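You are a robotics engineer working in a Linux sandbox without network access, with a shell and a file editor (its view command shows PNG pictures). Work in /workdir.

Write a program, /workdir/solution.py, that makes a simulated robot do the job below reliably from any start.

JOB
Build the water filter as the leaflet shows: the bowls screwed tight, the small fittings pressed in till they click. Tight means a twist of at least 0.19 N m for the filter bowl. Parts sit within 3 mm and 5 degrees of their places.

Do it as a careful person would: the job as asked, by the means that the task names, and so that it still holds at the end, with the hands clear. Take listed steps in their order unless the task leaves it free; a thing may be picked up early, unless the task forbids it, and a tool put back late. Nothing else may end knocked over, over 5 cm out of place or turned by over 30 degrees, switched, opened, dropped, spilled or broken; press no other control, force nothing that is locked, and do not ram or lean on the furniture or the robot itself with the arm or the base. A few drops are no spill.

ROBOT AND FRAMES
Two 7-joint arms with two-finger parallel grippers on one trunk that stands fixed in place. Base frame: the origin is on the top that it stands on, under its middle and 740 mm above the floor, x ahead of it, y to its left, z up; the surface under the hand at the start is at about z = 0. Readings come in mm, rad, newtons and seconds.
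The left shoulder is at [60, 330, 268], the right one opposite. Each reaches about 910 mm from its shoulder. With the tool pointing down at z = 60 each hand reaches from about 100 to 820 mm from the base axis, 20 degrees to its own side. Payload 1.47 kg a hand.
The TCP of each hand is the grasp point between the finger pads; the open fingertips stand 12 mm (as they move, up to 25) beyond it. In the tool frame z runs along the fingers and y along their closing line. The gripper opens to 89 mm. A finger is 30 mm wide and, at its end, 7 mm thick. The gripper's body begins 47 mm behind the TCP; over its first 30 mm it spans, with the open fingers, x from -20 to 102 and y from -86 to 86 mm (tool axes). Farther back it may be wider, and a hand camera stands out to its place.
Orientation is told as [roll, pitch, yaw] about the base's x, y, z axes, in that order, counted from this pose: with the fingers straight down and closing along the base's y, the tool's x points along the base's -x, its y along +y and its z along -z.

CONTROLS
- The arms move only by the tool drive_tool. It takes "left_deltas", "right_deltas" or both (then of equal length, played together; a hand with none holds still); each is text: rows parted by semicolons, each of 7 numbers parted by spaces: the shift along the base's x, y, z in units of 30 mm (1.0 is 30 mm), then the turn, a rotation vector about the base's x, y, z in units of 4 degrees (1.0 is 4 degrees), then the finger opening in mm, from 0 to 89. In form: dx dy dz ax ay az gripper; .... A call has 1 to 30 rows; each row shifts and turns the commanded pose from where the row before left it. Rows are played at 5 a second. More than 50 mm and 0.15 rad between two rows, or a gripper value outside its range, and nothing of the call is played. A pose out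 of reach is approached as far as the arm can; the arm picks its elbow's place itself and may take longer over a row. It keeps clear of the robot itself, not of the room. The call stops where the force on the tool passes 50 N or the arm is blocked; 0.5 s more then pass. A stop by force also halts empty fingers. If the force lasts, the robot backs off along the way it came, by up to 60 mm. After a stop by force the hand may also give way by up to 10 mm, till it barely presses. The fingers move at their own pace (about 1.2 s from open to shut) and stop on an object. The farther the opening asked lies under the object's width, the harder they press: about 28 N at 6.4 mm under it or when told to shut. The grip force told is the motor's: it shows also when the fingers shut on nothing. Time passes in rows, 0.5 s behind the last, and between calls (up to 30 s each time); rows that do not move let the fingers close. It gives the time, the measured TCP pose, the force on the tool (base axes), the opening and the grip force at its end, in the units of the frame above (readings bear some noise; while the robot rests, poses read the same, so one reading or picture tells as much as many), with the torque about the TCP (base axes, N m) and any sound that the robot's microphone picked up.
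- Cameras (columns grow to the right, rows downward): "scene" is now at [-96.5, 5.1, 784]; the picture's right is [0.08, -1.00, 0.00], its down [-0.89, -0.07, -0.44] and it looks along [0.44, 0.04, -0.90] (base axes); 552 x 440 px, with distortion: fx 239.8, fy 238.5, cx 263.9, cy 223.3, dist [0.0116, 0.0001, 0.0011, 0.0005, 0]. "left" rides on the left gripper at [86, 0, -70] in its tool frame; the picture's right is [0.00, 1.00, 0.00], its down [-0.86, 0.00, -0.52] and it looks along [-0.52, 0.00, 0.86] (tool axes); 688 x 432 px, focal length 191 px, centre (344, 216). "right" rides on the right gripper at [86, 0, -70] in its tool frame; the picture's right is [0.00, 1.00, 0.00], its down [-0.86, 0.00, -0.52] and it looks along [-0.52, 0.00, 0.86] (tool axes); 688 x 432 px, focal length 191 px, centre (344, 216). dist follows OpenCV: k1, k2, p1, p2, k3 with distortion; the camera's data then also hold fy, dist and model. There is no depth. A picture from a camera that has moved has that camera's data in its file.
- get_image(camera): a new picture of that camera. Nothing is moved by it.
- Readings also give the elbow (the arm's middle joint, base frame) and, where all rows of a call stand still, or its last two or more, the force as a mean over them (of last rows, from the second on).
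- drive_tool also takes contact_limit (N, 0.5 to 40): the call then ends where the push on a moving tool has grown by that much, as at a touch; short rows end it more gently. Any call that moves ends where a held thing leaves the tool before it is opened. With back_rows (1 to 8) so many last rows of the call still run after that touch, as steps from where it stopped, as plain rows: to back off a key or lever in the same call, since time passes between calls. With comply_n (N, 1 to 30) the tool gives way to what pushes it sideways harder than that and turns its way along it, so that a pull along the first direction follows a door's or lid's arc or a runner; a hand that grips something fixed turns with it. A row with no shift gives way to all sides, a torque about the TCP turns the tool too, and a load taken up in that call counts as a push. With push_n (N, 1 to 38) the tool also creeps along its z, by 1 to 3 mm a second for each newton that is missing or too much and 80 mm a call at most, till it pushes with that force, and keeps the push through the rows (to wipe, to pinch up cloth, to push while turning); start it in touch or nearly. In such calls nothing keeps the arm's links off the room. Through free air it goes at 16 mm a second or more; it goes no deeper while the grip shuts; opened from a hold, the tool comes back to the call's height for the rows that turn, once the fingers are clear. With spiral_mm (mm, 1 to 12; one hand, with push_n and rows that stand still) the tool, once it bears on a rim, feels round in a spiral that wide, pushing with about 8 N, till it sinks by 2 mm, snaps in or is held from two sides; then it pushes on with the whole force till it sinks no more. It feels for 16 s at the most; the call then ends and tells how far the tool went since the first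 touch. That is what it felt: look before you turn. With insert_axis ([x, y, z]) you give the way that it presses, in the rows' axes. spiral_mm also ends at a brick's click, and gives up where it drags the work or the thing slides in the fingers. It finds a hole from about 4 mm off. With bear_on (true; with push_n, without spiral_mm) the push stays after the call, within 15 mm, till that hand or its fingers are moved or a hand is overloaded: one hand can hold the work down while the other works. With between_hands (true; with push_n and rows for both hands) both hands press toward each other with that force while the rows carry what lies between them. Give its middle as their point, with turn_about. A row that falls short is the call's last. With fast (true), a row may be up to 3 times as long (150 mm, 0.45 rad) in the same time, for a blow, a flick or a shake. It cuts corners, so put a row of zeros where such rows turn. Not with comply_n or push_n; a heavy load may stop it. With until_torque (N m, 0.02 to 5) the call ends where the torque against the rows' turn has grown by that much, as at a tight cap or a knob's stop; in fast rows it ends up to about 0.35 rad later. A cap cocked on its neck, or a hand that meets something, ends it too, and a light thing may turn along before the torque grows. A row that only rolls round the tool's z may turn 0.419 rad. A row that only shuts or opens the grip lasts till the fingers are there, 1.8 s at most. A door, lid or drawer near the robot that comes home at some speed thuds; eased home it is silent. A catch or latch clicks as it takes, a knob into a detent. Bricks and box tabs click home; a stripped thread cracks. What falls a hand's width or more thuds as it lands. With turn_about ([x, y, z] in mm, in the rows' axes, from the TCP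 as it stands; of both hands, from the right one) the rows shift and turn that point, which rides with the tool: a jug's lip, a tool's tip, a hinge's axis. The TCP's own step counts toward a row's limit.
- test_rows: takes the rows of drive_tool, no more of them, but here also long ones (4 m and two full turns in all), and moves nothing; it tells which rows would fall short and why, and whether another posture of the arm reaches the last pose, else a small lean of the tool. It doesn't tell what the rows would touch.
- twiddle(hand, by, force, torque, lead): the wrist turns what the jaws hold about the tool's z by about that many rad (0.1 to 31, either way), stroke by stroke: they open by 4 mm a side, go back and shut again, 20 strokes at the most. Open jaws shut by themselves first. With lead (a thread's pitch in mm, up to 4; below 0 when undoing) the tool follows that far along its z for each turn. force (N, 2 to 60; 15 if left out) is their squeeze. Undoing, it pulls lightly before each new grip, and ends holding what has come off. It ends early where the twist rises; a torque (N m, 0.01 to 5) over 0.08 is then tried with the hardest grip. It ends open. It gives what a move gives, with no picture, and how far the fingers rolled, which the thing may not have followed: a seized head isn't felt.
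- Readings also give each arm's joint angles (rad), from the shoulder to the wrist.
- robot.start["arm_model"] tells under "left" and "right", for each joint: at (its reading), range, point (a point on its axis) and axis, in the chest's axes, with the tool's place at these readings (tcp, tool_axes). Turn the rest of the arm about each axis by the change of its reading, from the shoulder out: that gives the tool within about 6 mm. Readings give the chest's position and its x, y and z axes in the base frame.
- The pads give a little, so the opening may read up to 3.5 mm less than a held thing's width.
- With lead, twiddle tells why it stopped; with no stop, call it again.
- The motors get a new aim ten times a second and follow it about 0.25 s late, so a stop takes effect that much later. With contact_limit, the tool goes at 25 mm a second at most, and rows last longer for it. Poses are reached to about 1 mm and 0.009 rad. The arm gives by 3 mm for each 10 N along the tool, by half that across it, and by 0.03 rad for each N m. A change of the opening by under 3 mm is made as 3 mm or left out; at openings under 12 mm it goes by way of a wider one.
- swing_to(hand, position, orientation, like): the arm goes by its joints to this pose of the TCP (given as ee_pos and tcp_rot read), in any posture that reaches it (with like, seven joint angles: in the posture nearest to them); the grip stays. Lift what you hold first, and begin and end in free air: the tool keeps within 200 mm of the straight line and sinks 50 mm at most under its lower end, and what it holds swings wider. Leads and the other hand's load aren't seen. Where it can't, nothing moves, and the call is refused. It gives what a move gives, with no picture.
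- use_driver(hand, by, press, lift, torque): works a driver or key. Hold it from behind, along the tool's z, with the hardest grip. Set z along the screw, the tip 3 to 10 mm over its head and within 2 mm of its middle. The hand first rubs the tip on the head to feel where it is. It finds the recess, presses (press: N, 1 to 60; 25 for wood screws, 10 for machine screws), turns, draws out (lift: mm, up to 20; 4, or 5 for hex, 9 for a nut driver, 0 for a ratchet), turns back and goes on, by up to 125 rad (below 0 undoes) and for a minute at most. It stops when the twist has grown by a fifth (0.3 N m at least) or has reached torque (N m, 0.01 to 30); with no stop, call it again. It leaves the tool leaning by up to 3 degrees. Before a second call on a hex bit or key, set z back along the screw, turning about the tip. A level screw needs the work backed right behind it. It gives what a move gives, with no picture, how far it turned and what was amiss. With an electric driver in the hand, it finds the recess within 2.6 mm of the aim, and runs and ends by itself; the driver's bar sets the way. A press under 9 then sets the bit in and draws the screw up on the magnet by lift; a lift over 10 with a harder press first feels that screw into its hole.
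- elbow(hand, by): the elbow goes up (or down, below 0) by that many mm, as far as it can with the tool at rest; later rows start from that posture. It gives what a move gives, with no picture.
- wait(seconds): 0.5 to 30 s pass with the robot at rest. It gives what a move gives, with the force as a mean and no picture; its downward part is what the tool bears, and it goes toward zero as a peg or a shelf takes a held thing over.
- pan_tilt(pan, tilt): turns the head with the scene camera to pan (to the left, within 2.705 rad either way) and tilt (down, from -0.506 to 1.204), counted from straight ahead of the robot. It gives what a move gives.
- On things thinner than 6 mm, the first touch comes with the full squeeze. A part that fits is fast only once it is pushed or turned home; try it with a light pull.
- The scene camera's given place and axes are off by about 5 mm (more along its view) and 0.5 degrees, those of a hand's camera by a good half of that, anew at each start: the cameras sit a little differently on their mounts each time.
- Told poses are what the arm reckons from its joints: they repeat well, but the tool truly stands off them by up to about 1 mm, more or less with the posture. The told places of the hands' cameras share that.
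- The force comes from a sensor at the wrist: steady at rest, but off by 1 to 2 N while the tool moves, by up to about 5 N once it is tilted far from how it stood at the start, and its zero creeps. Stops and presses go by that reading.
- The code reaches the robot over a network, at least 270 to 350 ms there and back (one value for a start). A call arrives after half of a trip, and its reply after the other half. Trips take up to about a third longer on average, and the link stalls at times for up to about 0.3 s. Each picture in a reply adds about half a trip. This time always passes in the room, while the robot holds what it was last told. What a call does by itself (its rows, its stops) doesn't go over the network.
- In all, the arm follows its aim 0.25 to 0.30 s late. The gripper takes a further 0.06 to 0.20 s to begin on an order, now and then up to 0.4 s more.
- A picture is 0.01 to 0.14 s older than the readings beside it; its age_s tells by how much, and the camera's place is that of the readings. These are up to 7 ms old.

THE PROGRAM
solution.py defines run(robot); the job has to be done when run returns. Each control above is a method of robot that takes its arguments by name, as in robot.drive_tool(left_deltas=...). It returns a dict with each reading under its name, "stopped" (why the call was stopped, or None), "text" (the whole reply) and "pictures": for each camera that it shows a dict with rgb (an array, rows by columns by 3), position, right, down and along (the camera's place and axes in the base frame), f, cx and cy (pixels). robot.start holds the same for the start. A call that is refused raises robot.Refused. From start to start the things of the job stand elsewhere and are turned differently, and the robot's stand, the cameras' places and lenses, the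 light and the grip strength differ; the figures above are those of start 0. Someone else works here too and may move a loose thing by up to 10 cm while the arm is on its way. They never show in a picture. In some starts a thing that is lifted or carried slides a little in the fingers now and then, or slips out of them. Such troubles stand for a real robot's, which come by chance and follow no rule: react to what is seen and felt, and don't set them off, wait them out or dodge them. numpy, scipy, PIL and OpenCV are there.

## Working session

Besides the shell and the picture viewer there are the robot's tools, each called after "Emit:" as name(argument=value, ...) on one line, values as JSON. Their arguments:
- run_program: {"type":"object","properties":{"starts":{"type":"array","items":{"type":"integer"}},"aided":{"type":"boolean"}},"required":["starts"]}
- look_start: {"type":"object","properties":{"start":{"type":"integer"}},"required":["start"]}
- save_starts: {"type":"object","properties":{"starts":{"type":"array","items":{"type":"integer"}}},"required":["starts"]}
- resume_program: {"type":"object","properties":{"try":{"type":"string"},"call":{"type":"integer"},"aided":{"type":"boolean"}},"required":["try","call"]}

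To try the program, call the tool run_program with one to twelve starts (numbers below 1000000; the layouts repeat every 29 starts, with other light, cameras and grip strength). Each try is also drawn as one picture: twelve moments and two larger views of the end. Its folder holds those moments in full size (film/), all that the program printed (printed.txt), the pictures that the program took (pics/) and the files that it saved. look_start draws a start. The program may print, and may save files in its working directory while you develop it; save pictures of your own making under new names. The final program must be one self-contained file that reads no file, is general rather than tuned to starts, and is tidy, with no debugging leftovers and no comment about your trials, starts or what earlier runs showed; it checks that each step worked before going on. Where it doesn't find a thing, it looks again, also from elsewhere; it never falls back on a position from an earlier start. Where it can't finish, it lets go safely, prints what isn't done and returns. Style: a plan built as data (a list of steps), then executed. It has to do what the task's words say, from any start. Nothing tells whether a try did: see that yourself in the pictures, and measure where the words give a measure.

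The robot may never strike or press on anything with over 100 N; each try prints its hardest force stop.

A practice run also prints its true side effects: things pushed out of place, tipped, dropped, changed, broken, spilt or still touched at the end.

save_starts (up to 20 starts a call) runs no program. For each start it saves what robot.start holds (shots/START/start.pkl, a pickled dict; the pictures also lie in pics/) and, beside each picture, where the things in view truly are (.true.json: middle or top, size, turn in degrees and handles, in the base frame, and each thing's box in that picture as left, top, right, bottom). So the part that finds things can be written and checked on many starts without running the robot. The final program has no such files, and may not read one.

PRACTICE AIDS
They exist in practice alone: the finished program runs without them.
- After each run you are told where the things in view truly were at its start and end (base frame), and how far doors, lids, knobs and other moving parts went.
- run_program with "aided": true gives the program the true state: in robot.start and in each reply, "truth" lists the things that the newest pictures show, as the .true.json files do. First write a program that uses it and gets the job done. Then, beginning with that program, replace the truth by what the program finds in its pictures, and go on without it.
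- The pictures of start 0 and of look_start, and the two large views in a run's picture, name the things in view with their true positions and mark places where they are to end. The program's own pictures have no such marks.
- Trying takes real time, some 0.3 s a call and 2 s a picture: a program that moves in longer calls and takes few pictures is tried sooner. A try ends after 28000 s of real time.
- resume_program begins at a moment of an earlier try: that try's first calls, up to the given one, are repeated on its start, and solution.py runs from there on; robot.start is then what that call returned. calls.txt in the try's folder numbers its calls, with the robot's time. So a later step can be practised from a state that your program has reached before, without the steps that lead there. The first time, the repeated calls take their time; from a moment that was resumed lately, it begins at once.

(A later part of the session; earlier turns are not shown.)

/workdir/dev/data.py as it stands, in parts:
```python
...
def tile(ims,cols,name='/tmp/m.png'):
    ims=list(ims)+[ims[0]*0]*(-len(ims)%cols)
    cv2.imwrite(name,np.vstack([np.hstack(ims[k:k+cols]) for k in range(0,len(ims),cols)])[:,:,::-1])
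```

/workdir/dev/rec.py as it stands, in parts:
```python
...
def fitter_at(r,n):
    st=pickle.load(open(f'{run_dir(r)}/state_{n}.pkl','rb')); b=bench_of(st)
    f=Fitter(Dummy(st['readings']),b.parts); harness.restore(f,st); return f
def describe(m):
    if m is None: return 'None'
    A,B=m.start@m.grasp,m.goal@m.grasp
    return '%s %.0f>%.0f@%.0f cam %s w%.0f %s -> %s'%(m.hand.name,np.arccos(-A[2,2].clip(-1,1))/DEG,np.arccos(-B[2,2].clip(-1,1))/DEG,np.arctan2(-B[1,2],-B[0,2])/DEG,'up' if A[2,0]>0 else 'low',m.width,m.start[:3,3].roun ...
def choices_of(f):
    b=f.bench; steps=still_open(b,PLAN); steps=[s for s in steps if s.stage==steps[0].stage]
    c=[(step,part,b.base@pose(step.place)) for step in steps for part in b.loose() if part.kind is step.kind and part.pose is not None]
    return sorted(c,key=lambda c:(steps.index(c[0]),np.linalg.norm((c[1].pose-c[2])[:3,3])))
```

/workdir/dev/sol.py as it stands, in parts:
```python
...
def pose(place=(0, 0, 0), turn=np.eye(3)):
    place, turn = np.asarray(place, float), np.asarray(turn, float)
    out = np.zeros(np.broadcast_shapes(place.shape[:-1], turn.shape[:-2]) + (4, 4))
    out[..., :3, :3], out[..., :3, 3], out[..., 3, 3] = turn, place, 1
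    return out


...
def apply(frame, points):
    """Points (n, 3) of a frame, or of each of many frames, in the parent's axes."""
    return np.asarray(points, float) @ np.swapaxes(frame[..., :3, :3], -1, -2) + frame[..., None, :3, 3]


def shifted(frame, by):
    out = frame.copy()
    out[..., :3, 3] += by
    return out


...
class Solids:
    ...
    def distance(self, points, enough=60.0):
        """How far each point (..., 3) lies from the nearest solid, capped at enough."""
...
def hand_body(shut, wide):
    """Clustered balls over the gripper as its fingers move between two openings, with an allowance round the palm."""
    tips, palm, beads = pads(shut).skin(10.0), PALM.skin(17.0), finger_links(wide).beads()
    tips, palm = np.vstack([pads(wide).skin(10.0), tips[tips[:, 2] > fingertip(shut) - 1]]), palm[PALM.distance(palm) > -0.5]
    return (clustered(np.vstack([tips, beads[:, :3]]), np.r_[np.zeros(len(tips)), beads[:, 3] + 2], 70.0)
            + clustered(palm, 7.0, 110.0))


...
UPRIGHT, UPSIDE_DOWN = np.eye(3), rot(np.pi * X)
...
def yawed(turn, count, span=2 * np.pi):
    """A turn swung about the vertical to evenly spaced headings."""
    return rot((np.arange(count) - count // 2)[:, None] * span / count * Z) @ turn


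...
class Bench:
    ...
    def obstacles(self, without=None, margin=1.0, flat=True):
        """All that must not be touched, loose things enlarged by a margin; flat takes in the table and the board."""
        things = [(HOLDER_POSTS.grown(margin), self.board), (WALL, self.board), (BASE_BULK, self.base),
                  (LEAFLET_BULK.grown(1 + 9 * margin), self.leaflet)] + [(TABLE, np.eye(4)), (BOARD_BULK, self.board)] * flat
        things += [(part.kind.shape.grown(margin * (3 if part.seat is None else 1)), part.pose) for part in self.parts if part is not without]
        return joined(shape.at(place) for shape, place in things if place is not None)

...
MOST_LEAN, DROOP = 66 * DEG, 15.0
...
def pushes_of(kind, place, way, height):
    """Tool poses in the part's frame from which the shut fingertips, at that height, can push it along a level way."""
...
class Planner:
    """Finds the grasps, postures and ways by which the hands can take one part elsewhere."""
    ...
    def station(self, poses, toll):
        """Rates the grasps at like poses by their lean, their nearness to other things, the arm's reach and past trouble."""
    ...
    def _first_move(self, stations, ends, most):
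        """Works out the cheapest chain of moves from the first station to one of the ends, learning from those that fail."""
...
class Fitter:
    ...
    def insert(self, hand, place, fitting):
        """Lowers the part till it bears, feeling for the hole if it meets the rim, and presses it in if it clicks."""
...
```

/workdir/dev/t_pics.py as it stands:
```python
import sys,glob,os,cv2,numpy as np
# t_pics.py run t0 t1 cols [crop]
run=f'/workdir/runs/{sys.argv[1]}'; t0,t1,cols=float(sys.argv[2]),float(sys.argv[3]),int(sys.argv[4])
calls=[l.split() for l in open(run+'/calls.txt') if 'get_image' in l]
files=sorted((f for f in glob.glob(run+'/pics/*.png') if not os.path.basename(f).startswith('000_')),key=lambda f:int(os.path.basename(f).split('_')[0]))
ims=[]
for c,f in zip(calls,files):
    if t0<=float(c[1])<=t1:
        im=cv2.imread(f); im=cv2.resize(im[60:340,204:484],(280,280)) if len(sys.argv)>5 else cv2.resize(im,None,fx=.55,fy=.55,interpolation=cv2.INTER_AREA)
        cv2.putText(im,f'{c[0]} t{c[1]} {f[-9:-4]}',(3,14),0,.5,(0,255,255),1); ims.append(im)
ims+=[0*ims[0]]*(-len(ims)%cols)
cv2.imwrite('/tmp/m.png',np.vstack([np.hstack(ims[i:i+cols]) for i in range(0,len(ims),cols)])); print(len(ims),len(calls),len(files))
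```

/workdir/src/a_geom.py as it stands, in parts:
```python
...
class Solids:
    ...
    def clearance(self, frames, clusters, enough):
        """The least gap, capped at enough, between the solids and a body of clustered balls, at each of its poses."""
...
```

```bash
cd /workdir; cat src/c_parts.py; cat src/e_motion.py
```

```text
# ---------------------------------------------------------------------------------------------------- the things

UPRIGHT, UPSIDE_DOWN = np.eye(3), rot(np.pi * X)
ON_SIDE, ON_OTHER_SIDE = rot(np.pi / 2 * X), rot(-np.pi / 2 * X)


def cartridge_shape(colour):
    return post(0, 72.2, 17.4, colour)


def spout_shape():
    course = [(0, 0, 38)] + [(26 * (np.cos(a) - 1), 0, 103 + 26 * np.sin(a)) for a in np.linspace(0, np.pi, 7)]
    return joined([rod(a, b, 4.7, CHROME) for a, b in pairwise(course)]
                  + [post(0.5, 14, 4.3, CHROME), post(14, 35, 9.7, CHROME), post(35, 38, 7.2, CHROME)])


CARTRIDGE_BORES = post(-0.15, 0, 8.2) + post(72.2, 72.35, 8.2)
BOWL_SHAPE = (post(80.3, 95, 27.9, BLUE) + post(95, 97.2, 25.8, BLUE) + post(0, 14, 28, BLUE, bore=25.8)
              + post(14, 80.3, 27, GLASS, bore=25.8))
STOPPER_SHAPE = post(13.9, 31, 9, RED) + post(31, 31.8, 7.9, RED) + post(1, 13.9, 4.35, RED)
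ELBOW_SHAPE = joined([post(13.9, 37.4, 7.7, BLUE), post(37.4, 39.6, 5.3, BLUE), rod((0, 0, 30.2), (-23.8, 0, 30.2), 7.7, BLUE),
                      rod((-23.8, 0, 30.2), (-27.6, 0, 30.2), 6.6, WHITE), post(0.7, 13.9, 4.1, WHITE)])
KNOB_SHAPE = post(0, 18.3, 12.7, GREEN)

SEATS = {WHITE: (0, 88), BLACK: (0, 3), ORANGE: (0, -82)}
RED_SOCKET, BLUE_SOCKET, SPOUT_SOCKET, KNOB_SHAFT = (-22, 142), (22, 142), (22, -140), (-24, -141)
BASE_FEATURES = joined(
    [post(32, 32.3, 14.7, RED, at=RED_SOCKET), post(32, 32.3, 14.7, BLUE, at=BLUE_SOCKET),
     post(32, 35, 10.5, at=KNOB_SHAFT), post(35, 50, 3, at=KNOB_SHAFT)]
    + [post(32, 48.4, 10.1, WHITE, at=place) for place in (RED_SOCKET, BLUE_SOCKET, SPOUT_SOCKET)]
    + [post(32, 44.1, 22.2, WHITE, at=place) + post(44.1, 44.5, 21.3, colour, at=place) + post(44, 60, 7.2, WHITE, at=place)
       for colour, place in SEATS.items()])
BASE_SHAPE = BASE_FEATURES + slab(47.9, 164.9, (0, 31.7), 17, STEEL)
BASE_BULK = BASE_FEATURES + block((-48, 48), (-165, 165), (0, 32))
BASE_MARKS = BASE_FEATURES[np.isin(BASE_FEATURES.colours, (RED, BLUE, BLACK, ORANGE))]

HOLDERS = ((-60, 286), (60, 275.5), (95, -85))
HOLDER_POSTS = joined(post(8, 24, 10, BEIGE, at=place) for place in HOLDERS)
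BOARD_SHAPE = slab(129.8, 329.5, (0, 8), 16, BEIGE) + HOLDER_POSTS
BOARD_BULK = block((-130, 130), (-330, 330), (-8, 8))
LEAFLET_SHAPE = block((0, 1), (-210, 210), (0, 297), WHITE).at(pose(4 * Z, rot(30 * DEG * Y)))
LEAFLET_BULK = LEAFLET_SHAPE + block((130, 195), (-210, 210), (0, 260))
WALL = block((400, 500), (-900, 900), (0, 900))
TABLE = block((-300, 900), (-900, 900), (-100, 0), GREY)


# Groups (colour, points, weight) of points that show a colour, or do not; the search goes by the anchor.
Pattern = namedtuple("Pattern", "groups anchor")
LEAFLET_PATTERN = Pattern([(WHITE, np.array([(x, y, 5) for x in (7, 13, 19) for y in range(-200, 201, 25)]), 1.0),
                           (WHITE, np.linspace((-7, -200, 3), (-7, 200, 3), 21), -1.0),
                           (WHITE, np.array([(8, -219, 5), (8, 219, 5)]), -0.15)], np.array([7, 0, 5]))


def pattern_of(shape):
    groups, colours = [], [colour for colour in dict.fromkeys(shape.colours) if colour not in (GLASS, UNKNOWN)]
    for colour in colours:
        own = shape[shape.colours == colour]
        spacing = np.sqrt((own.halves[:, 0] * own.halves[:, 1:].sum(1)).sum() / 5)
        outer = own.grown(8).skin(1.5 * spacing)
        groups += [(colour, own.grown(-2).skin(spacing), 1 / len(colours)),
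                   (colour, outer[own.distance(outer) > 6], -0.7 / len(colours))]
    return Pattern(groups, shape.frames[0, :3, 3])


def yawed(turn, count, span=2 * np.pi):
    """A turn swung about the vertical to evenly spaced headings."""
    return rot((np.arange(count) - count // 2)[:, None] * span / count * Z) @ turn


# Where the pads may press: a line through the part, the way the jaws close, the width there, how far the part
# reaches beside the line, how much of the line the pads must cover, how unwelcome the hold is, and the side from
# which the part would hide its own foot from the camera.
Hold = namedtuple("Hold", "start end closing width depth needed toll blind", defaults=[0.0, np.zeros(3)])


@dataclass(eq=False)
class Kind:
    """A sort of part: its shape, the ways in which it can rest on a flat top, and where it can be held.

    A fit that matches better than sure can be trusted; details are marks that show only from close by.
    """
    shape: Solids
    rests: np.ndarray
    holds: list
    fits_holder: bool = False
    reversible: bool = False
    sure: float = 0.75
    details: Solids = Solids()

    def __post_init__(self):
        self.skin, self.pattern = self.shape.skin(3.0), pattern_of(self.shape)
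        self.centre = np.average(self.shape.frames[:, :3, 3], 0, self.shape.halves.prod(1))
        self.body, self.middle = clustered(self.shape.skin(9.0)), (self.skin.max(0) + self.skin.min(0)) / 2
        self.round = np.abs(self.shape.frames[:, :2, 3]).max() < 1
        self.two_ended = self.round and not self.reversible
        self.marks = self.skin[::len(self.skin) // 60]
        self.leans = SLANTED if self.round else np.concatenate([SLANTED @ roll for roll in yawed(UPRIGHT, 8)])

    def lowest(self, turn):
        """How far the lowest point lies above the origin when the part is turned so."""
        frames, halves = self.shape.frames, self.shape.halves
        upright = np.abs(frames[:, :3, 2] @ turn[2])
        return (frames[:, :3, 3] @ turn[2] - halves[:, 2] * upright - halves[:, 0] * np.sqrt(np.maximum(1 - upright ** 2, 0))).min()

    def apart(self, a, b):
        """How far the part's points lie from each other in two poses, at the most."""
        points = self.skin * (0, 0, 1) if self.round else self.skin
        return np.linalg.norm(apply(a, points) - apply(b, points), axis=1).max()

    def resting(self, turn, spot):
        """The pose in which the part, turned so, rests with its middle over a spot."""
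        return pose(spot - (*(turn[:2] @ self.middle), self.lowest(turn)), turn)

    def end_for_end(self, frame):
        return frame @ turned(np.eye(4), np.pi * Y, self.middle)

    def alike(self, frame):
        """The poses in which the part fills the same space."""
        if not self.round:
            return frame[None]
        turn = axes_along(frame[:3, 2], cross(Z, frame[:3, 2]) if abs(frame[2, 2]) < 0.9 else X)
        ends = [np.eye(4)] + [self.end_for_end(np.eye(4))] * self.reversible
        return np.concatenate([pose(frame[:3, 3], turn) @ end @ pose(turn=yawed(UPRIGHT, 24)) for end in ends])


ROLLED, FLAT = yawed(ON_SIDE, 24), np.concatenate([yawed(ON_SIDE, 24), yawed(ON_OTHER_SIDE, 24)])
SLANTED = np.concatenate([yawed(rot(slant * DEG * X), 16) for slant in (25, 50, 75, 105, 130, 155)])
CARTRIDGES = {colour: Kind(cartridge_shape(colour), np.concatenate([[UPRIGHT], ROLLED[:12]]),
                           [Hold(2 * Z, 70 * Z, X, 35.0, 17.4, 19), Hold((16, 0, 36), (-16, 0, 36), Z, 72.5, 17.4, 19, 1.0)],
                           reversible=True, details=CARTRIDGE_BORES) for colour in SEATS}
BOWL = Kind(BOWL_SHAPE, np.concatenate([[UPRIGHT, UPSIDE_DOWN], yawed(ON_SIDE, 36)]), [Hold(2 * Z, 95 * Z, X, 56.0, 24, 22)])
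STOPPER = Kind(STOPPER_SHAPE, np.concatenate([[UPSIDE_DOWN], ROLLED]), [Hold(14 * Z, 31.5 * Z, X, 18.5, 9.3, 9), Hold(1 * Z, 13 * Z, X, 9.0, 9.3, 7, 0.8),
                                                                      Hold((4, 0, 16.4), (-4, 0, 16.4), Z, 31.0, 9.3, 7, 0.8)], fits_holder=True)
ELBOW = Kind(ELBOW_SHAPE, FLAT, [Hold((-10, 0, 24), (-10, 0, 36.5), X, 35.5, 7.8, 8), Hold((-3, 0, 22), (-3, 0, 37), Y, 15.5, 12, 12),
                                 Hold((-4, 0, 20), (4, 0, 20), Z, 39.0, 7.8, 7, 0.4), Hold((0, 0, 14), (0, 0, 21), X, 15.5, 7.8, 4, 0.6),
                                 Hold((-23, 0, 30.2), (-10, 0, 30.2), Z, 15.5, 7.8, 8, 0.6)], fits_holder=True)
KNOB = Kind(KNOB_SHAPE, np.concatenate([[UPRIGHT, UPSIDE_DOWN], ROLLED[::2]]), [Hold(1 * Z, 18 * Z, X, 25.5, 12.8, 9)])
SPOUT = Kind(spout_shape(), np.concatenate([yawed(ON_SIDE, 48), yawed(ON_OTHER_SIDE, 48)]),
             [Hold(40 * Z, 75 * Z, X, 9.5, 6.5, 7), Hold(65 * Z, 98 * Z, X, 9.5, 6.5, 7, 0.4),
              Hold((-5, 0, 93), (-5, 0, 121), Y, 9.5, 15, 22, 0.8, blind=-X)], fits_holder=True, sure=0.5)
# ---------------------------------------------------------------------------------------------------- moving

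class Body:
    """The robot: passes orders on and keeps the newest readings."""

    def __init__(self, robot):
        self.robot, self.readings = robot, dict(robot.start)
        self.hands = [Hand(self, name, arm) for name, arm in arms_of(robot.start).items()]
        self.active, self.sounds = self.hands[0], []
        self.frame = MAST + joined(hand.arm.column for hand in self.hands)
        self.guards = MAST + joined(hand.arm.guard for hand in self.hands)

    def call(self, control, **arguments):
        try:
            reply = getattr(self.robot, control)(**arguments)
        except self.robot.Refused as refusal:
            raise Refusal(f"{control} was refused: {refusal}") from None
        self.readings.update(reply)
        self.sounds += re.findall(r"snap|pop", " ".join(re.findall(r"heard:.*", reply["text"])))
        return reply

    def other(self, hand):
        return self.hands[hand is self.hands[0]]


class Hand:
    """One arm with its gripper and its camera."""

    def __init__(self, body, name, arm):
        self.body, self.name, self.arm = body, name, arm
        self.side = np.sign(arm.foot[1])
        self.opening, self.loaded, self.mount, self.failures = OPEN, False, None, []

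    def _reading(self, key):
        return np.asarray(self.body.readings[f"{self.name}_{key}"], float)

    tool = property(lambda self: pose(self._reading("ee_pos"), tool_turn(*self._reading("tcp_rot"))))
    joints = property(lambda self: self._reading("joint angles"))
    gap = property(lambda self: float(self._reading("finger_gap")))
    force = property(lambda self: self._reading("ft_force"))
    moment = property(lambda self: self._reading("moment"))
    holding = property(lambda self: self.gap > self.opening + 3 and self._reading("gripper_force") > 10)

    def surroundings(self):
        """The rest of the robot."""
        other = self.body.other(self)
        return self.body.frame + other.arm.solids(other.joints)

    def in_sight(self):
        """The rest of the robot, with the other gripper as it looks."""
        other = self.body.other(self)
        return self.body.frame + other.arm.solids(other.joints)[:len(ARM_BALLS)] + (fingers(other.gap) + PALM).at(other.tool)

    def look(self):
        """A view from the hand at rest."""
        self.body.call("wait", seconds=0.5)
        picture = self.body.call("get_image", camera=self.name)["pictures"][self.name]
        robot = (fingers(self.gap) + PALM[:2]).at(self.tool) + self.arm.solids(self.joints)[:8] + self.in_sight()
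        return View(picture, self.tool @ (CAMERA_MOUNT if self.mount is None else self.mount), robot)

    def calibrate(self, views):
        """Finds how the camera sits from its views of the open fingers, and corrects these views."""
        self.mount = mount_from([View(view.picture, CAMERA_MOUNT, finger_links(OPEN)) for view in views])
        for view in views:
            view.frame = view.frame @ inverse(CAMERA_MOUNT) @ self.mount

    def drive(self, path, **options):
        """Plays poses as rows, counted from the tool's present pose; says what stopped them, if anything."""
        path = np.concatenate([[self.tool], path])
        shifts, turns = np.diff(path[:, :3, 3], axis=0), rotvec(path[1:, :3, :3] @ np.swapaxes(path[:-1, :3, :3], 1, 2))
        rows = [" ".join(f"{value:.4f}" for value in (*shift / 30, *turn / (4 * DEG), self.opening)) for shift, turn in zip(shifts, turns)]
        for first in range(0, len(rows), 30):
            reply = self.body.call("drive_tool", **{f"{self.name}_deltas": ";".join(rows[first:first + 30])}, **options)
            if self.loaded and not self.holding:
                self.loaded = False
                raise Trouble(f"the {self.name} hand has lost what it held")
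            if reply["stopped"] or "out of reach" in reply["text"]:
                return reply["stopped"] or "out of reach"
        return ""

    def travel(self, *poses, step=25.0):
        """Goes through free air by straight legs."""
        if self.drive(through([self.tool, *poses], step=step)) or np.linalg.norm((self.tool - poses[-1])[:3, 3]) > 12:
            raise Trouble(f"the {self.name} hand did not arrive")

    def creep(self, *poses, limit=4.0, step=2.0):
        """Goes slowly by straight legs till the push has grown by the limit; says what stopped it, if anything."""
        return self.drive(through([self.tool, *poses], step=step), contact_limit=limit)

    def grip(self, opening):
        self.opening, self.loaded = float(np.clip(opening, 0, OPEN)), False
        self.drive([self.tool])
        self.loaded = self.holding

    def swing(self, goal, obstacles):
        """Takes the empty hand to a posture by its joints, round the obstacles; where a way is refused, by another."""
        for refused in range(4):
            if (corners := next(islice(self.routes(goal, obstacles), 3 * refused, None), None)) is None:
                break
            with suppress(Refusal):
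                for start, end in pairwise(corners):
                    for joints in np.linspace(start, end, int(np.abs(end - start)[:6].max() / 0.9) + 2)[1:]:
                        self._swing_to(joints)
                return
        raise Trouble(f"no free way for the {self.name} arm")

    def _swing_to(self, joints):
        target = self.arm.tools(joints[None])[0]
        angles = Rotation.from_matrix(target[:3, :3] @ TOOL_DOWN).as_euler("xyz")
        reply = self.body.call("swing_to", hand=self.name, position=target[:3, 3].tolist(), orientation=angles.tolist(), like=joints.tolist())
        if reply["stopped"]:
            raise Trouble(f"the swing was stopped: {reply['stopped']}")

    def park(self, obstacles):
        if np.abs(self.joints - PARKED)[:6].max() > 0.25:
            self.swing(np.r_[PARKED[:6], self.joints[6]], obstacles + self.surroundings())

    def routes(self, goal, obstacles):
        """Chains of postures from the present one to the goal between which the joints can turn evenly."""
        start, chance = self.joints, np.random.default_rng(int(self.body.readings["time"]))
        needed = min(22.0, self.arm.clearance(np.array([start, goal]), obstacles, True).min() - 3)

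        def free(a, b):
            return self.arm.clearance(np.linspace(a, b, int(np.abs(b - a).max() / 0.06) + 2), obstacles, True).min() >= needed

        if free(start, goal):
            yield start, goal
        scatter = chance.normal(size=(300, 7)) * np.linspace(0.15, 0.8, 300)[:, None] * (1, 1, 1, 1, 1, 1, 0.5)
        stops, firsts, lasts = start + chance.random((300, 1)) * (goal - start) + scatter, [], []
        for stop in stops[(self.arm.room(stops) > 0.15) & (self.arm.clearance(stops, obstacles, True) > 30)]:
            first, last = free(start, stop), free(stop, goal)
            if first and last:
                yield start, stop, goal
            firsts, lasts = firsts + [stop] * int(first), lasts + [stop] * int(last)
        for first, last in sorted(product(firsts, lasts), key=lambda pair: np.abs(pair[0] - pair[1]).max())[:150]:
            if free(first, last):
                yield start, first, last, goal

    def go_to(self, targets, obstacles):
        """Swings to the handiest of some poses."""
        choices = self.arm.postures(targets)[0]
        if len(choices):
            choices = choices[self.arm.clearance(choices, obstacles, True) > 20]
        effort = self.arm.strain(choices) + 0.15 * np.abs(choices - self.joints).sum(1)
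        for goal in choices[np.argsort(effort)[:6]]:
            if any(self.routes(goal, obstacles)):
                return self.swing(goal, obstacles)
        raise Trouble(f"the {self.name} hand cannot get there")
```

```bash
cd /workdir; python3 dev/t_pics.py 024_start125 170 330 3; cp /tmp/m.png /tmp/m1.png; cat > /tmp/q.py <<'E'
import sys; sys.path.insert(0,'/workdir/dev')
from rec import *
f=fitter_at('024_start125',238)
np.set_printoptions(precision=2,suppress=True,linewidth=160)
b=f.bench
print(b.board,b.base)
for p in b.parts: print(p.name,None if p.pose is None else (apply(p.pose,[p.kind.middle])[0].round(),p.pose[:3,2]),p.seat is not None)
for h in f.body.hands: print(h.name,h.arm.foot)
E
OMP_NUM_THREADS=1 python3 /tmp/q.py
```

```text
12 75 75
[[  1.     0.    -0.   257.74]
 [ -0.     1.     0.   -15.  ]
 [  0.    -0.     1.    -0.02]
 [  0.     0.     0.     1.  ]] [[  1.     0.     0.   195.91]
 [ -0.     1.    -0.   -15.  ]
 [ -0.     0.     1.     8.  ]
 [  0.     0.     0.     1.  ]]
bowl (array([460., 330.,  28.]), array([-0.,  1., -0.])) False
bowl (array([ 349., -326.,   36.]), array([-0.92,  0.38, -0.  ])) False
bowl (array([ 308., -205.,   57.]), array([-0.,  0.,  1.])) False
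orange cartridge (array([196., -97.,  88.]), array([ 0., -0.,  1.])) True
flow knob (array([354., -22.,  17.]), array([-0.,  0.,  1.])) False
flush stopper (array([167., 273.,  17.]), array([0.99, 0.14, 0.  ])) False
inlet elbow (array([198., 227.,  16.]), array([ 0.57, -0.82, -0.  ])) False
black cartridge (array([196., -12.,  88.]), array([ 0., -0.,  1.])) True
white cartridge (array([ 108., -257.,   22.]), array([-0.82,  0.55, -0.14])) False
spout (array([ 352., -130.,   74.]), array([-0.01, -0.11,  0.99])) False
left [ 60.  330.1   0. ]
right [  60.  -329.9    0. ]
```

View /workdir/runs/024_start125/film/11_801s.png

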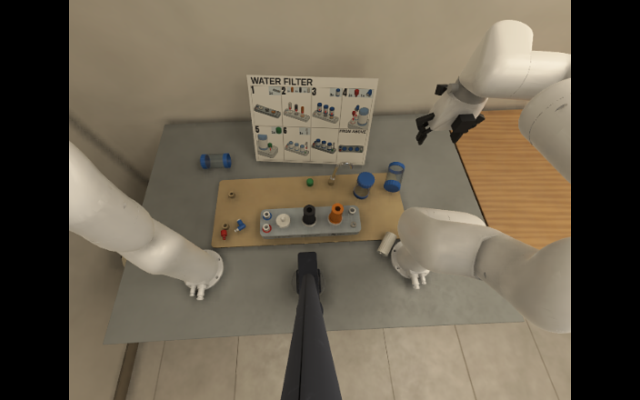

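```bash
cd /workdir; cat > /tmp/q.py <<'E'
import sys,time; sys.path.insert(0,'/workdir/dev')
from rec import *
f=fitter_at('024_start125',238)
np.set_printoptions(precision=2,suppress=True,linewidth=160)
b=f.bench
step,part,seat=choices_of(f)[0]
for margin in (1.0,0.0):
    P=Planner(f.body,b,part,margin)
    c=P.start.costs
    print(margin,c.shape,np.isfinite(c).sum((1,2)))
    poses=P.start.poses
    tools=poses[None]@P.grasps.frames[:,None]
    leans=np.arccos(np.clip(-tools[...,2,2],-1,1))
    for w in np.unique(P.grasps.widths):
        some=(leans<MOST_LEAN)&(P.grasps.widths==w)[:,None]
        T=tools[some]
        g1=P.things.clearance(T,hand_body(w,w+P.play),8.0); g2=P.guards.clearance(T,hand_body(w,w+P.play),8.0)
        g=np.minimum(g1,g2)
        print(w,len(T),(g1>0.9).sum(),(g2>0.9).sum(),(g>0.9).sum())
        for k in np.argsort(-g)[:6]:
            t=T[k]; print('   ',g1[k].round(1),g2[k].round(1),t[:3,3],t[:3,2],t[:3,0])
E
OMP_NUM_THREADS=1 python3 /tmp/q.py; cat src/a_geom.py | sed -n 100,287p
```

```text
1.0 (2, 1244, 48) [0 0]
35.0 8032 1445 0 0
    -3.0 -2.6 [ 108.71 -278.25   33.8 ] [ 0.31  0.8  -0.51] [-0.93  0.36 -0.01]
    -3.0 -0.2 [ 117.51 -277.94   36.77] [-0.36  0.76 -0.54] [-0.88 -0.08  0.47]
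    -3.0 -2.6 [ 108.55 -278.14   33.77] [ 0.31  0.8  -0.51] [-0.93  0.36 -0.01]
    -3.5 -0.2 [ 118.6  -277.26   35.66] [-0.48  0.74 -0.47] [-0.82 -0.19  0.54]
    -3.6 -0.2 [ 118.43 -277.15   35.63] [-0.48  0.74 -0.47] [-0.82 -0.19  0.54]
    -3.8 -2.9 [ 114.14 -281.89   34.72] [ 0.31  0.8  -0.51] [-0.93  0.36 -0.01]
72.5 9796 4112 551 0
    3.5 -0.0 [ 109.7  -251.34   32.31] [-0.18 -0.48 -0.86] [-0.54 -0.68  0.5 ]
    -0.0 5.4 [ 114.85 -245.6    25.96] [-0.31 -0.64 -0.7 ] [ 0.47  0.53 -0.7 ]
    2.1 -0.0 [ 109.91 -251.72   30.95] [-0.18 -0.48 -0.86] [-0.54 -0.68  0.5 ]
    2.9 -0.0 [  99.79 -266.61   31.95] [ 0.47  0.53 -0.7 ] [0.31 0.64 0.7 ]
    6.5 -0.0 [ 108.5  -252.38   35.3 ] [-0.18 -0.48 -0.86] [-0.54 -0.68  0.5 ]
    3.9 -0.0 [ 100.63 -264.71   33.04] [ 0.43  0.45 -0.78] [-0.37 -0.7  -0.61]
0.0 (2, 1244, 48) [0 0]
35.0 8032 1493 0 0
    -0.6 -1.4 [ 107.09 -279.98   35.11] [ 0.31  0.8  -0.51] [-0.93  0.36 -0.01]
    -0.6 -1.4 [ 107.26 -280.09   35.14] [ 0.31  0.8  -0.51] [-0.93  0.36 -0.01]
    -1.5 -0.9 [ 115.26 -269.68   34.63] [ 0.38  0.35 -0.86] [-0.82  0.55 -0.14]
    -1.5 -0.9 [ 115.26 -269.68   34.63] [ 0.38  0.35 -0.86] [ 0.82 -0.55  0.14]
    -1.7 -1.3 [ 125.7  -277.86   38.24] [ 0.38  0.35 -0.86] [ 0.82 -0.55  0.14]
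    -1.7 -1.3 [ 125.7  -277.86   38.24] [ 0.38  0.35 -0.86] [-0.82  0.55 -0.14]
72.5 9796 4112 1408 0
    5.5 -0.0 [ 103.16 -259.7    39.36] [ 0.47  0.53 -0.7 ] [-0.31 -0.64 -0.7 ]
    -0.0 5.1 [ 112.57 -249.34   24.66] [-0.42 -0.76 -0.5 ] [ 0.38  0.35 -0.86]
    -0.0 8.0 [ 114.85 -245.6    25.96] [-0.31 -0.64 -0.7 ] [ 0.47  0.53 -0.7 ]
    8.0 -0.0 [ 107.05 -254.     37.43] [-0.03 -0.29 -0.96] [-0.57 -0.78  0.26]
    7.8 -0.0 [ 107.05 -254.     37.43] [-0.03 -0.29 -0.96] [ 0.57  0.78 -0.26]
    1.2 -0.0 [ 103.88 -259.34   35.04] [ 0.47  0.53 -0.7 ] [-0.31 -0.64 -0.7 ]
    share = np.arange(1, count + 1)[:, None] / count
    return pose(start[:3, 3] + share * way, rot(share * turn) @ start[:3, :3])


def through(poses, **steps):
    """The poses along straight legs from the first to the last."""
    return np.concatenate([line_of_poses(a, b, **steps) for a, b in pairwise(poses)])


def least_turn(a, b):
    """The rotation vector that takes one direction to another by the shortest way."""
    return unit(cross(a, b)) * angle_between(a, b)


class Solids:
    """A set of cylinders and boxes, each with a frame at its middle, half sizes, a bore radius and a colour."""

    def __init__(self, frames=(), halves=(), round_=(), bores=(), colours=()):
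        self.frames = np.reshape(frames, (-1, 4, 4)).astype(float)
        self.halves = np.reshape(halves, (-1, 3)).astype(float)
        self.round = np.asarray(round_, bool)
        self.bores = np.asarray(bores, float)
        self.colours = np.asarray(colours, int)

    def _fields(self):
        return self.frames, self.halves, self.round, self.bores, self.colours

    def __len__(self):
        return len(self.frames)

    def __add__(self, other):
        return Solids(*(np.concatenate(pair) for pair in zip(self._fields(), other._fields())))

    def __getitem__(self, which):
        return Solids(*(values[which] for values in self._fields()))

    def at(self, frame):
        return Solids(frame @ self.frames, *self._fields()[1:])

    def grown(self, by):
        return Solids(self.frames, np.maximum(self.halves + by, 0.1), *self._fields()[2:])

    def painted(self, colour):
        """The solids in another colour, glass left as it is."""
        return Solids(*self._fields()[:4], np.where(self.colours == GLASS, GLASS, colour))

    def _depths(self, relative, points, which=slice(None)):
        """Signed distances (k, n) of points from solids, bores left aside, given the points' frame in each solid's."""
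        rows = relative[:, :3].transpose(1, 0, 2).reshape(-1, 4).astype(np.float32)
        x, y, z = np.abs(rows[:, :3] @ np.transpose(points).astype(np.float32) + rows[:, 3:]).reshape(3, len(relative), len(points))
        half, is_round = self.halves[which].T[..., None].astype(np.float32), self.round[which]
        x[is_round], y[is_round] = np.sqrt(x[is_round] ** 2 + y[is_round] ** 2), -1e4
        x, y, z = x - half[0], y - half[1], z - half[2]
        inside = np.minimum(np.maximum(np.maximum(x, y), z), 0)
        return np.sqrt(np.maximum(x, 0) ** 2 + np.maximum(y, 0) ** 2 + np.maximum(z, 0) ** 2) + inside

    def distance(self, points, enough=60.0):
        """How far each point (..., 3) lies from the nearest solid, capped at enough."""
        flat, back = np.reshape(points, (-1, 3)), inverse(self.frames)
        out = np.full(len(flat), enough)
        for first in range(0, len(flat), 1000):
            some = flat[first:first + 1000]
            middle = some.mean(0)
            near = self._depths(back, [middle])[:, 0] < np.linalg.norm(some - middle, axis=1).max() + enough
            out[first:first + 1000] = self._depths(back[near], some, near).min(0, initial=enough)
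        return out.reshape(np.shape(points)[:-1])

    def clearance(self, frames, clusters, enough):
        """The least gap, capped at enough, between the solids and a body of clustered balls, at each of its poses."""
        out, back = np.full(len(frames), enough), inverse(self.frames)
        for middle, span, balls in clusters:
            free = np.flatnonzero(out > 0)
            solids, poses = np.nonzero(self._depths(back, apply(frames[free], [middle])[:, 0]) < span + out[free])
            for first in range(0, len(poses), 800):
                which, some = solids[first:first + 800], free[poses[first:first + 800]]
                np.minimum.at(out, some, (self._depths(back[which] @ frames[some], balls[:, :3], which) - balls[:, 3]).min(1))
        return out

    def cast(self, origin, rays):
        """Where each ray first enters a solid, in lengths of the ray, and that solid's number (inf and -1 for none)."""
        heading, offsets = unit(rays.mean(0)), self.frames[:, :3, 3] - origin
        ranges, sizes = np.linalg.norm(offsets, axis=1) + 1e-9, np.linalg.norm(self.halves, axis=1)
        cone = np.arccos(min((unit(rays) @ heading).min(), 1)) + np.arcsin(np.minimum(sizes / ranges, 1))
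        numbers = np.flatnonzero((ranges < sizes) | (np.arccos(np.clip(offsets @ heading / ranges, -1, 1)) < cone))
        if not len(numbers):
            return np.full(len(rays), np.inf), np.full(len(rays), -1)
        near = self[numbers]
        o = apply(inverse(near.frames), [origin]).reshape(1, -1, 3)
        d = (rays @ near.frames[:, :3, :3].transpose(1, 0, 2).reshape(3, -1)).reshape(len(rays), -1, 3)
        d[np.abs(d) < 1e-9] = 1e-9
        middle, half = -o / d, near.halves / np.abs(d)
        enter, leave = (np.moveaxis(bound, 2, 0) for bound in (middle - half, middle + half))
        enter, leave = np.maximum(np.maximum(*enter[:2]), enter[2]), np.minimum(np.minimum(*leave[:2]), leave[2])
        a = d[..., 0] ** 2 + d[..., 1] ** 2
        b = (o[..., 0] * d[..., 0] + o[..., 1] * d[..., 1]) / a
        c = o[..., 0] ** 2 + o[..., 1] ** 2
        root = np.sqrt(np.maximum(b * b - (c - near.halves[:, 0] ** 2) / a, 0))
        enter = np.where(near.round, np.maximum(enter, -b - root), enter)
        leave = np.where(near.round, np.minimum(leave, -b + root), leave)
        root = np.sqrt(np.maximum(b * b - (c - near.bores ** 2) / a, 0))
        enter = np.where((near.bores > 0) & (np.abs(enter + b) < root), root - b, enter)
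        enter = np.where((enter < leave) & (enter > 0), enter, np.inf)
        depth = enter.min(1)
        return depth, np.where(np.isfinite(depth), numbers[enter.argmin(1)], -1)

    def outline(self, eye, spacing):
        """Points along the edges and the flanks as seen from the eye, and their directions."""
        points, ways = [], []
        for frame, half, is_round, bore in zip(self.frames, self.halves + 0.03, self.round, self.bores):
            own, lines = [], []
            if is_round:
                for radius in (half[0], bore - 0.03)[:1 + (bore > 0)]:
                    around = np.linspace(0, 2 * np.pi, max(8, int(2 * np.pi * radius / spacing)), endpoint=False)
                    ring = np.column_stack([np.cos(around), np.sin(around), 0 * around])
                    own += [(radius * ring + z * Z, ring[:, [1, 0, 2]] * (-1, 1, 0)) for z in (-half[2], half[2])]
                x, y, _ = (eye - frame[:3, 3]) @ frame[:3, :3]
                if np.hypot(x, y) > half[0]:
                    flanks = np.arctan2(y, x) + np.array([-1, 1]) * np.arccos(half[0] / np.hypot(x, y))
                    lines = [(half[0] * np.array([np.cos(a), np.sin(a), 0]), 2) for a in flanks]
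            else:
                lines = [(half * np.roll((0, a, b), k), k) for k in range(3) for a in (-1, 1) for b in (-1, 1)]
            for middle, k in lines:
                count = min(int(2 * half[k] / spacing + 0.5), 50)
                way = np.tile(np.eye(3)[k], (count, 1))
                own.append((middle + way * half[k] * ((2 * np.arange(count)[:, None] + 1) / max(count, 1) - 1), way))
            points.append(apply(frame, np.concatenate([pair[0] for pair in own])))
            ways.append(np.concatenate([pair[1] for pair in own]) @ frame[:3, :3].T)
        return np.concatenate(points), np.concatenate(ways)

    def beads(self):
        """Balls (n, 4) strung along the axes of the cylinders."""
        return np.array([(*(frame[:3, 3] + z * frame[:3, 2]), half[0]) for frame, half in zip(self.frames, self.halves)
                         for z in np.linspace(-half[2], half[2], int(1.6 * half[2] / half[0]) + 2)])

    def skin(self, spacing):
        """Points about spacing apart over the surfaces."""
        points = []
        for frame, half, is_round in zip(self.frames, self.halves, self.round):
            ticks = [np.linspace(-h, h, int(np.ceil(2 * h / spacing)) + 1) for h in half]
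            if is_round:
                around = np.linspace(0, 2 * np.pi, max(8, int(2 * np.pi * half[0] / spacing)), endpoint=False)
                own = [(half[0] * np.cos(a), half[0] * np.sin(a), z) for a in around for z in ticks[2]]
                own += [(0, 0, -half[2]), (0, 0, half[2])]
            else:
                grid = np.stack(np.meshgrid(*ticks), -1).reshape(-1, 3)
                own = grid[(np.abs(grid) > half - 1e-6).any(1)]
            points.append(apply(frame, own))
        return np.concatenate(points)


def clustered(points, radii=0.0, size=55.0):
    """Balls sorted into neighbourhoods (middle, radius, balls), those farthest along z first."""
    balls = np.column_stack([points, np.broadcast_to(radii, len(points))]).astype(np.float32)
    cells = np.unique((points[:, ::-1] + (0, 0, size / 2)) // size, axis=0, return_inverse=True)[1].ravel()
    groups = [balls[cells == cell] for cell in range(cells.max(), -1, -1)]
    middles = [(group.max(0) + group.min(0))[:3] / 2 for group in groups]
    return [(middle, (np.linalg.norm(group[:, :3] - middle, axis=1) + group[:, 3]).max(), group) for middle, group in zip(middles, groups)]


def rod(start, end, radius, colour=UNKNOWN, bore=0.0):
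    start, end = np.asarray(start, float), np.asarray(end, float)
    half = (radius, radius, np.linalg.norm(end - start) / 2)
    return Solids(pose((start + end) / 2, axes_along(end - start)), half, [True], [bore], [colour])


def post(low, high, radius, colour=UNKNOWN, bore=0.0, at=(0, 0)):
    return rod((*at, low), (*at, high), radius, colour, bore)


def block(xs, ys, zs, colour=UNKNOWN):
    spans = np.array([xs, ys, zs], float)
    return Solids(pose(spans.mean(1)), np.abs(spans[:, 1] - spans[:, 0]) / 2, [False], [0], [colour])


def slab(half_x, half_y, zs, corner, colour):
    """A block with rounded corners."""
    x, y = half_x - corner, half_y - corner
    return joined([block((-half_x, half_x), (-y, y), zs, colour), block((-x, x), (-half_y, half_y), zs, colour)]
                  + [post(*zs, corner, colour, at=(a * x, b * y)) for a in (-1, 1) for b in (-1, 1)])


def joined(pieces):
    return sum(pieces, Solids())


def note(*a, **k): pass  # DEV
```

```bash
cd /workdir; cat > /tmp/q.py <<'E'
import sys,time; sys.path.insert(0,'/workdir/dev')
from rec import *
f=fitter_at('024_start125',238)
np.set_printoptions(precision=2,suppress=True,linewidth=160)
b=f.bench
step,part,seat=choices_of(f)[0]
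self=Planner(f.body,b,part,0.0)
kind, place = self.part.kind, self.part.pose
walls, centre = self.bench.obstacles(self.part, 0.0, flat=False) + self.guards, apply(place, [kind.centre])[0]
floor, steps = self.bench.floor(centre[None])[0], np.linspace(0, 60, 5)[:, None]
for way in sorted(yawed(UPRIGHT, 16) @ X, key=lambda way: -walls.distance(centre + 60 * way, 150.0) - 15 * way[0]):
    places = shifted(np.tile(place, (len(steps), 1, 1)), steps * way)
    gaps = walls.clearance(shifted(places, 3 * Z), kind.body, 1.0)
    print(way,gaps,self.bench.floor(centre + 1.4 * steps * way).max() > floor,end=' ')
    self.grasps = pushes_of(kind, place, way, self.bench.floor(centre - 0.7 * steps * way).max() + 3.5)
    stations = [self.station(one[None], 1.0) for one in places]
    print(len(self.grasps.frames),[np.isfinite(s.costs).sum((1,2)).tolist() for s in stations],end=' ')
    stations[0].costs[...] = np.max([station.costs for station in stations], 0)
    self.why=None
    print(describe(self._first_move([stations[0], stations[-1]], [1], np.inf)),self.why)
E
OMP_NUM_THREADS=1 python3 /tmp/q.py
```

```text
[0.92 0.38 0.  ] [-0.08  1.    1.    1.    1.  ] True 88 [[0, 0], [0, 0], [0, 0], [0, 0], [0, 0]] None None
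[1. 0. 0.] [-0.08  1.    1.    1.    1.  ] True 84 [[0, 0], [0, 0], [0, 0], [0, 0], [1, 1]] None None
[ 0.92 -0.38  0.  ] [-0.08 -0.08  1.    1.    1.  ] True 83 [[4, 4], [2, 2], [1, 1], [1, 1], [0, 0]] None None
[-0.38  0.92  0.  ] [-0.08  1.    1.    1.    1.  ] False 82 [[0, 0], [0, 0], [0, 0], [0, 0], [0, 0]] None None
[0.71 0.71 0.  ] [-0.08  1.    1.    1.    1.  ] True 86 [[0, 0], [0, 0], [0, 0], [0, 0], [0, 0]] None None
[0. 1. 0.] [-0.08  1.    1.    1.    1.  ] False 85 [[0, 0], [0, 0], [0, 0], [0, 0], [0, 0]] None None
[0.38 0.92 0.  ] [-0.08  1.    1.    1.    1.  ] True 88 [[0, 0], [0, 0], [0, 0], [0, 0], [0, 0]] None None
[ 0.71 -0.71  0.  ] [-0.08 -4.91 -4.91 -5.6  -5.73] True 83 [[11, 11], [8, 8], [3, 3], [2, 2], [0, 0]] None None
[-0.71  0.71  0.  ] [-0.08 -1.83  0.28  1.    1.  ] False 84 [[6, 6], [2, 2], [2, 2], [2, 2], [0, 0]] None None
[ 0.38 -0.92  0.  ] [ -0.08  -4.91 -11.91 -15.03 -17.17] True 84 [[14, 14], [8, 8], [1, 1], [1, 1], [0, 0]] None None
[-0.92  0.38  0.  ] [ -0.08  -6.22  -9.13 -11.3  -10.04] False 84 [[9, 12], [6, 9], [3, 3], [2, 2], [0, 0]] None None
[ 0. -1.  0.] [ -0.08  -7.95 -14.64 -18.75 -20.69] False 88 [[15, 15], [10, 10], [7, 7], [1, 1], [0, 0]] None None
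[-0.38 -0.92  0.  ] [ -0.08  -8.72 -16.61 -20.69 -20.69] False 86 [[0, 0], [2, 2], [0, 0], [0, 0], [0, 0]] None None
[-1. -0.  0.] [ -0.08  -2.97  -2.79 -19.7  -20.27] False 84 [[11, 13], [12, 13], [8, 8], [2, 2], [0, 0]] None None
[-0.71 -0.71  0.  ] [ -0.08  -6.74 -11.91 -18.29 -20.69] False 88 [[9, 9], [9, 9], [0, 0], [0, 0], [0, 0]] None None
[-0.92 -0.38  0.  ] [ -0.08  -4.91  -8.94 -11.29 -11.29] False 88 [[12, 13], [13, 15], [7, 8], [0, 0], [0, 0]] None None
```

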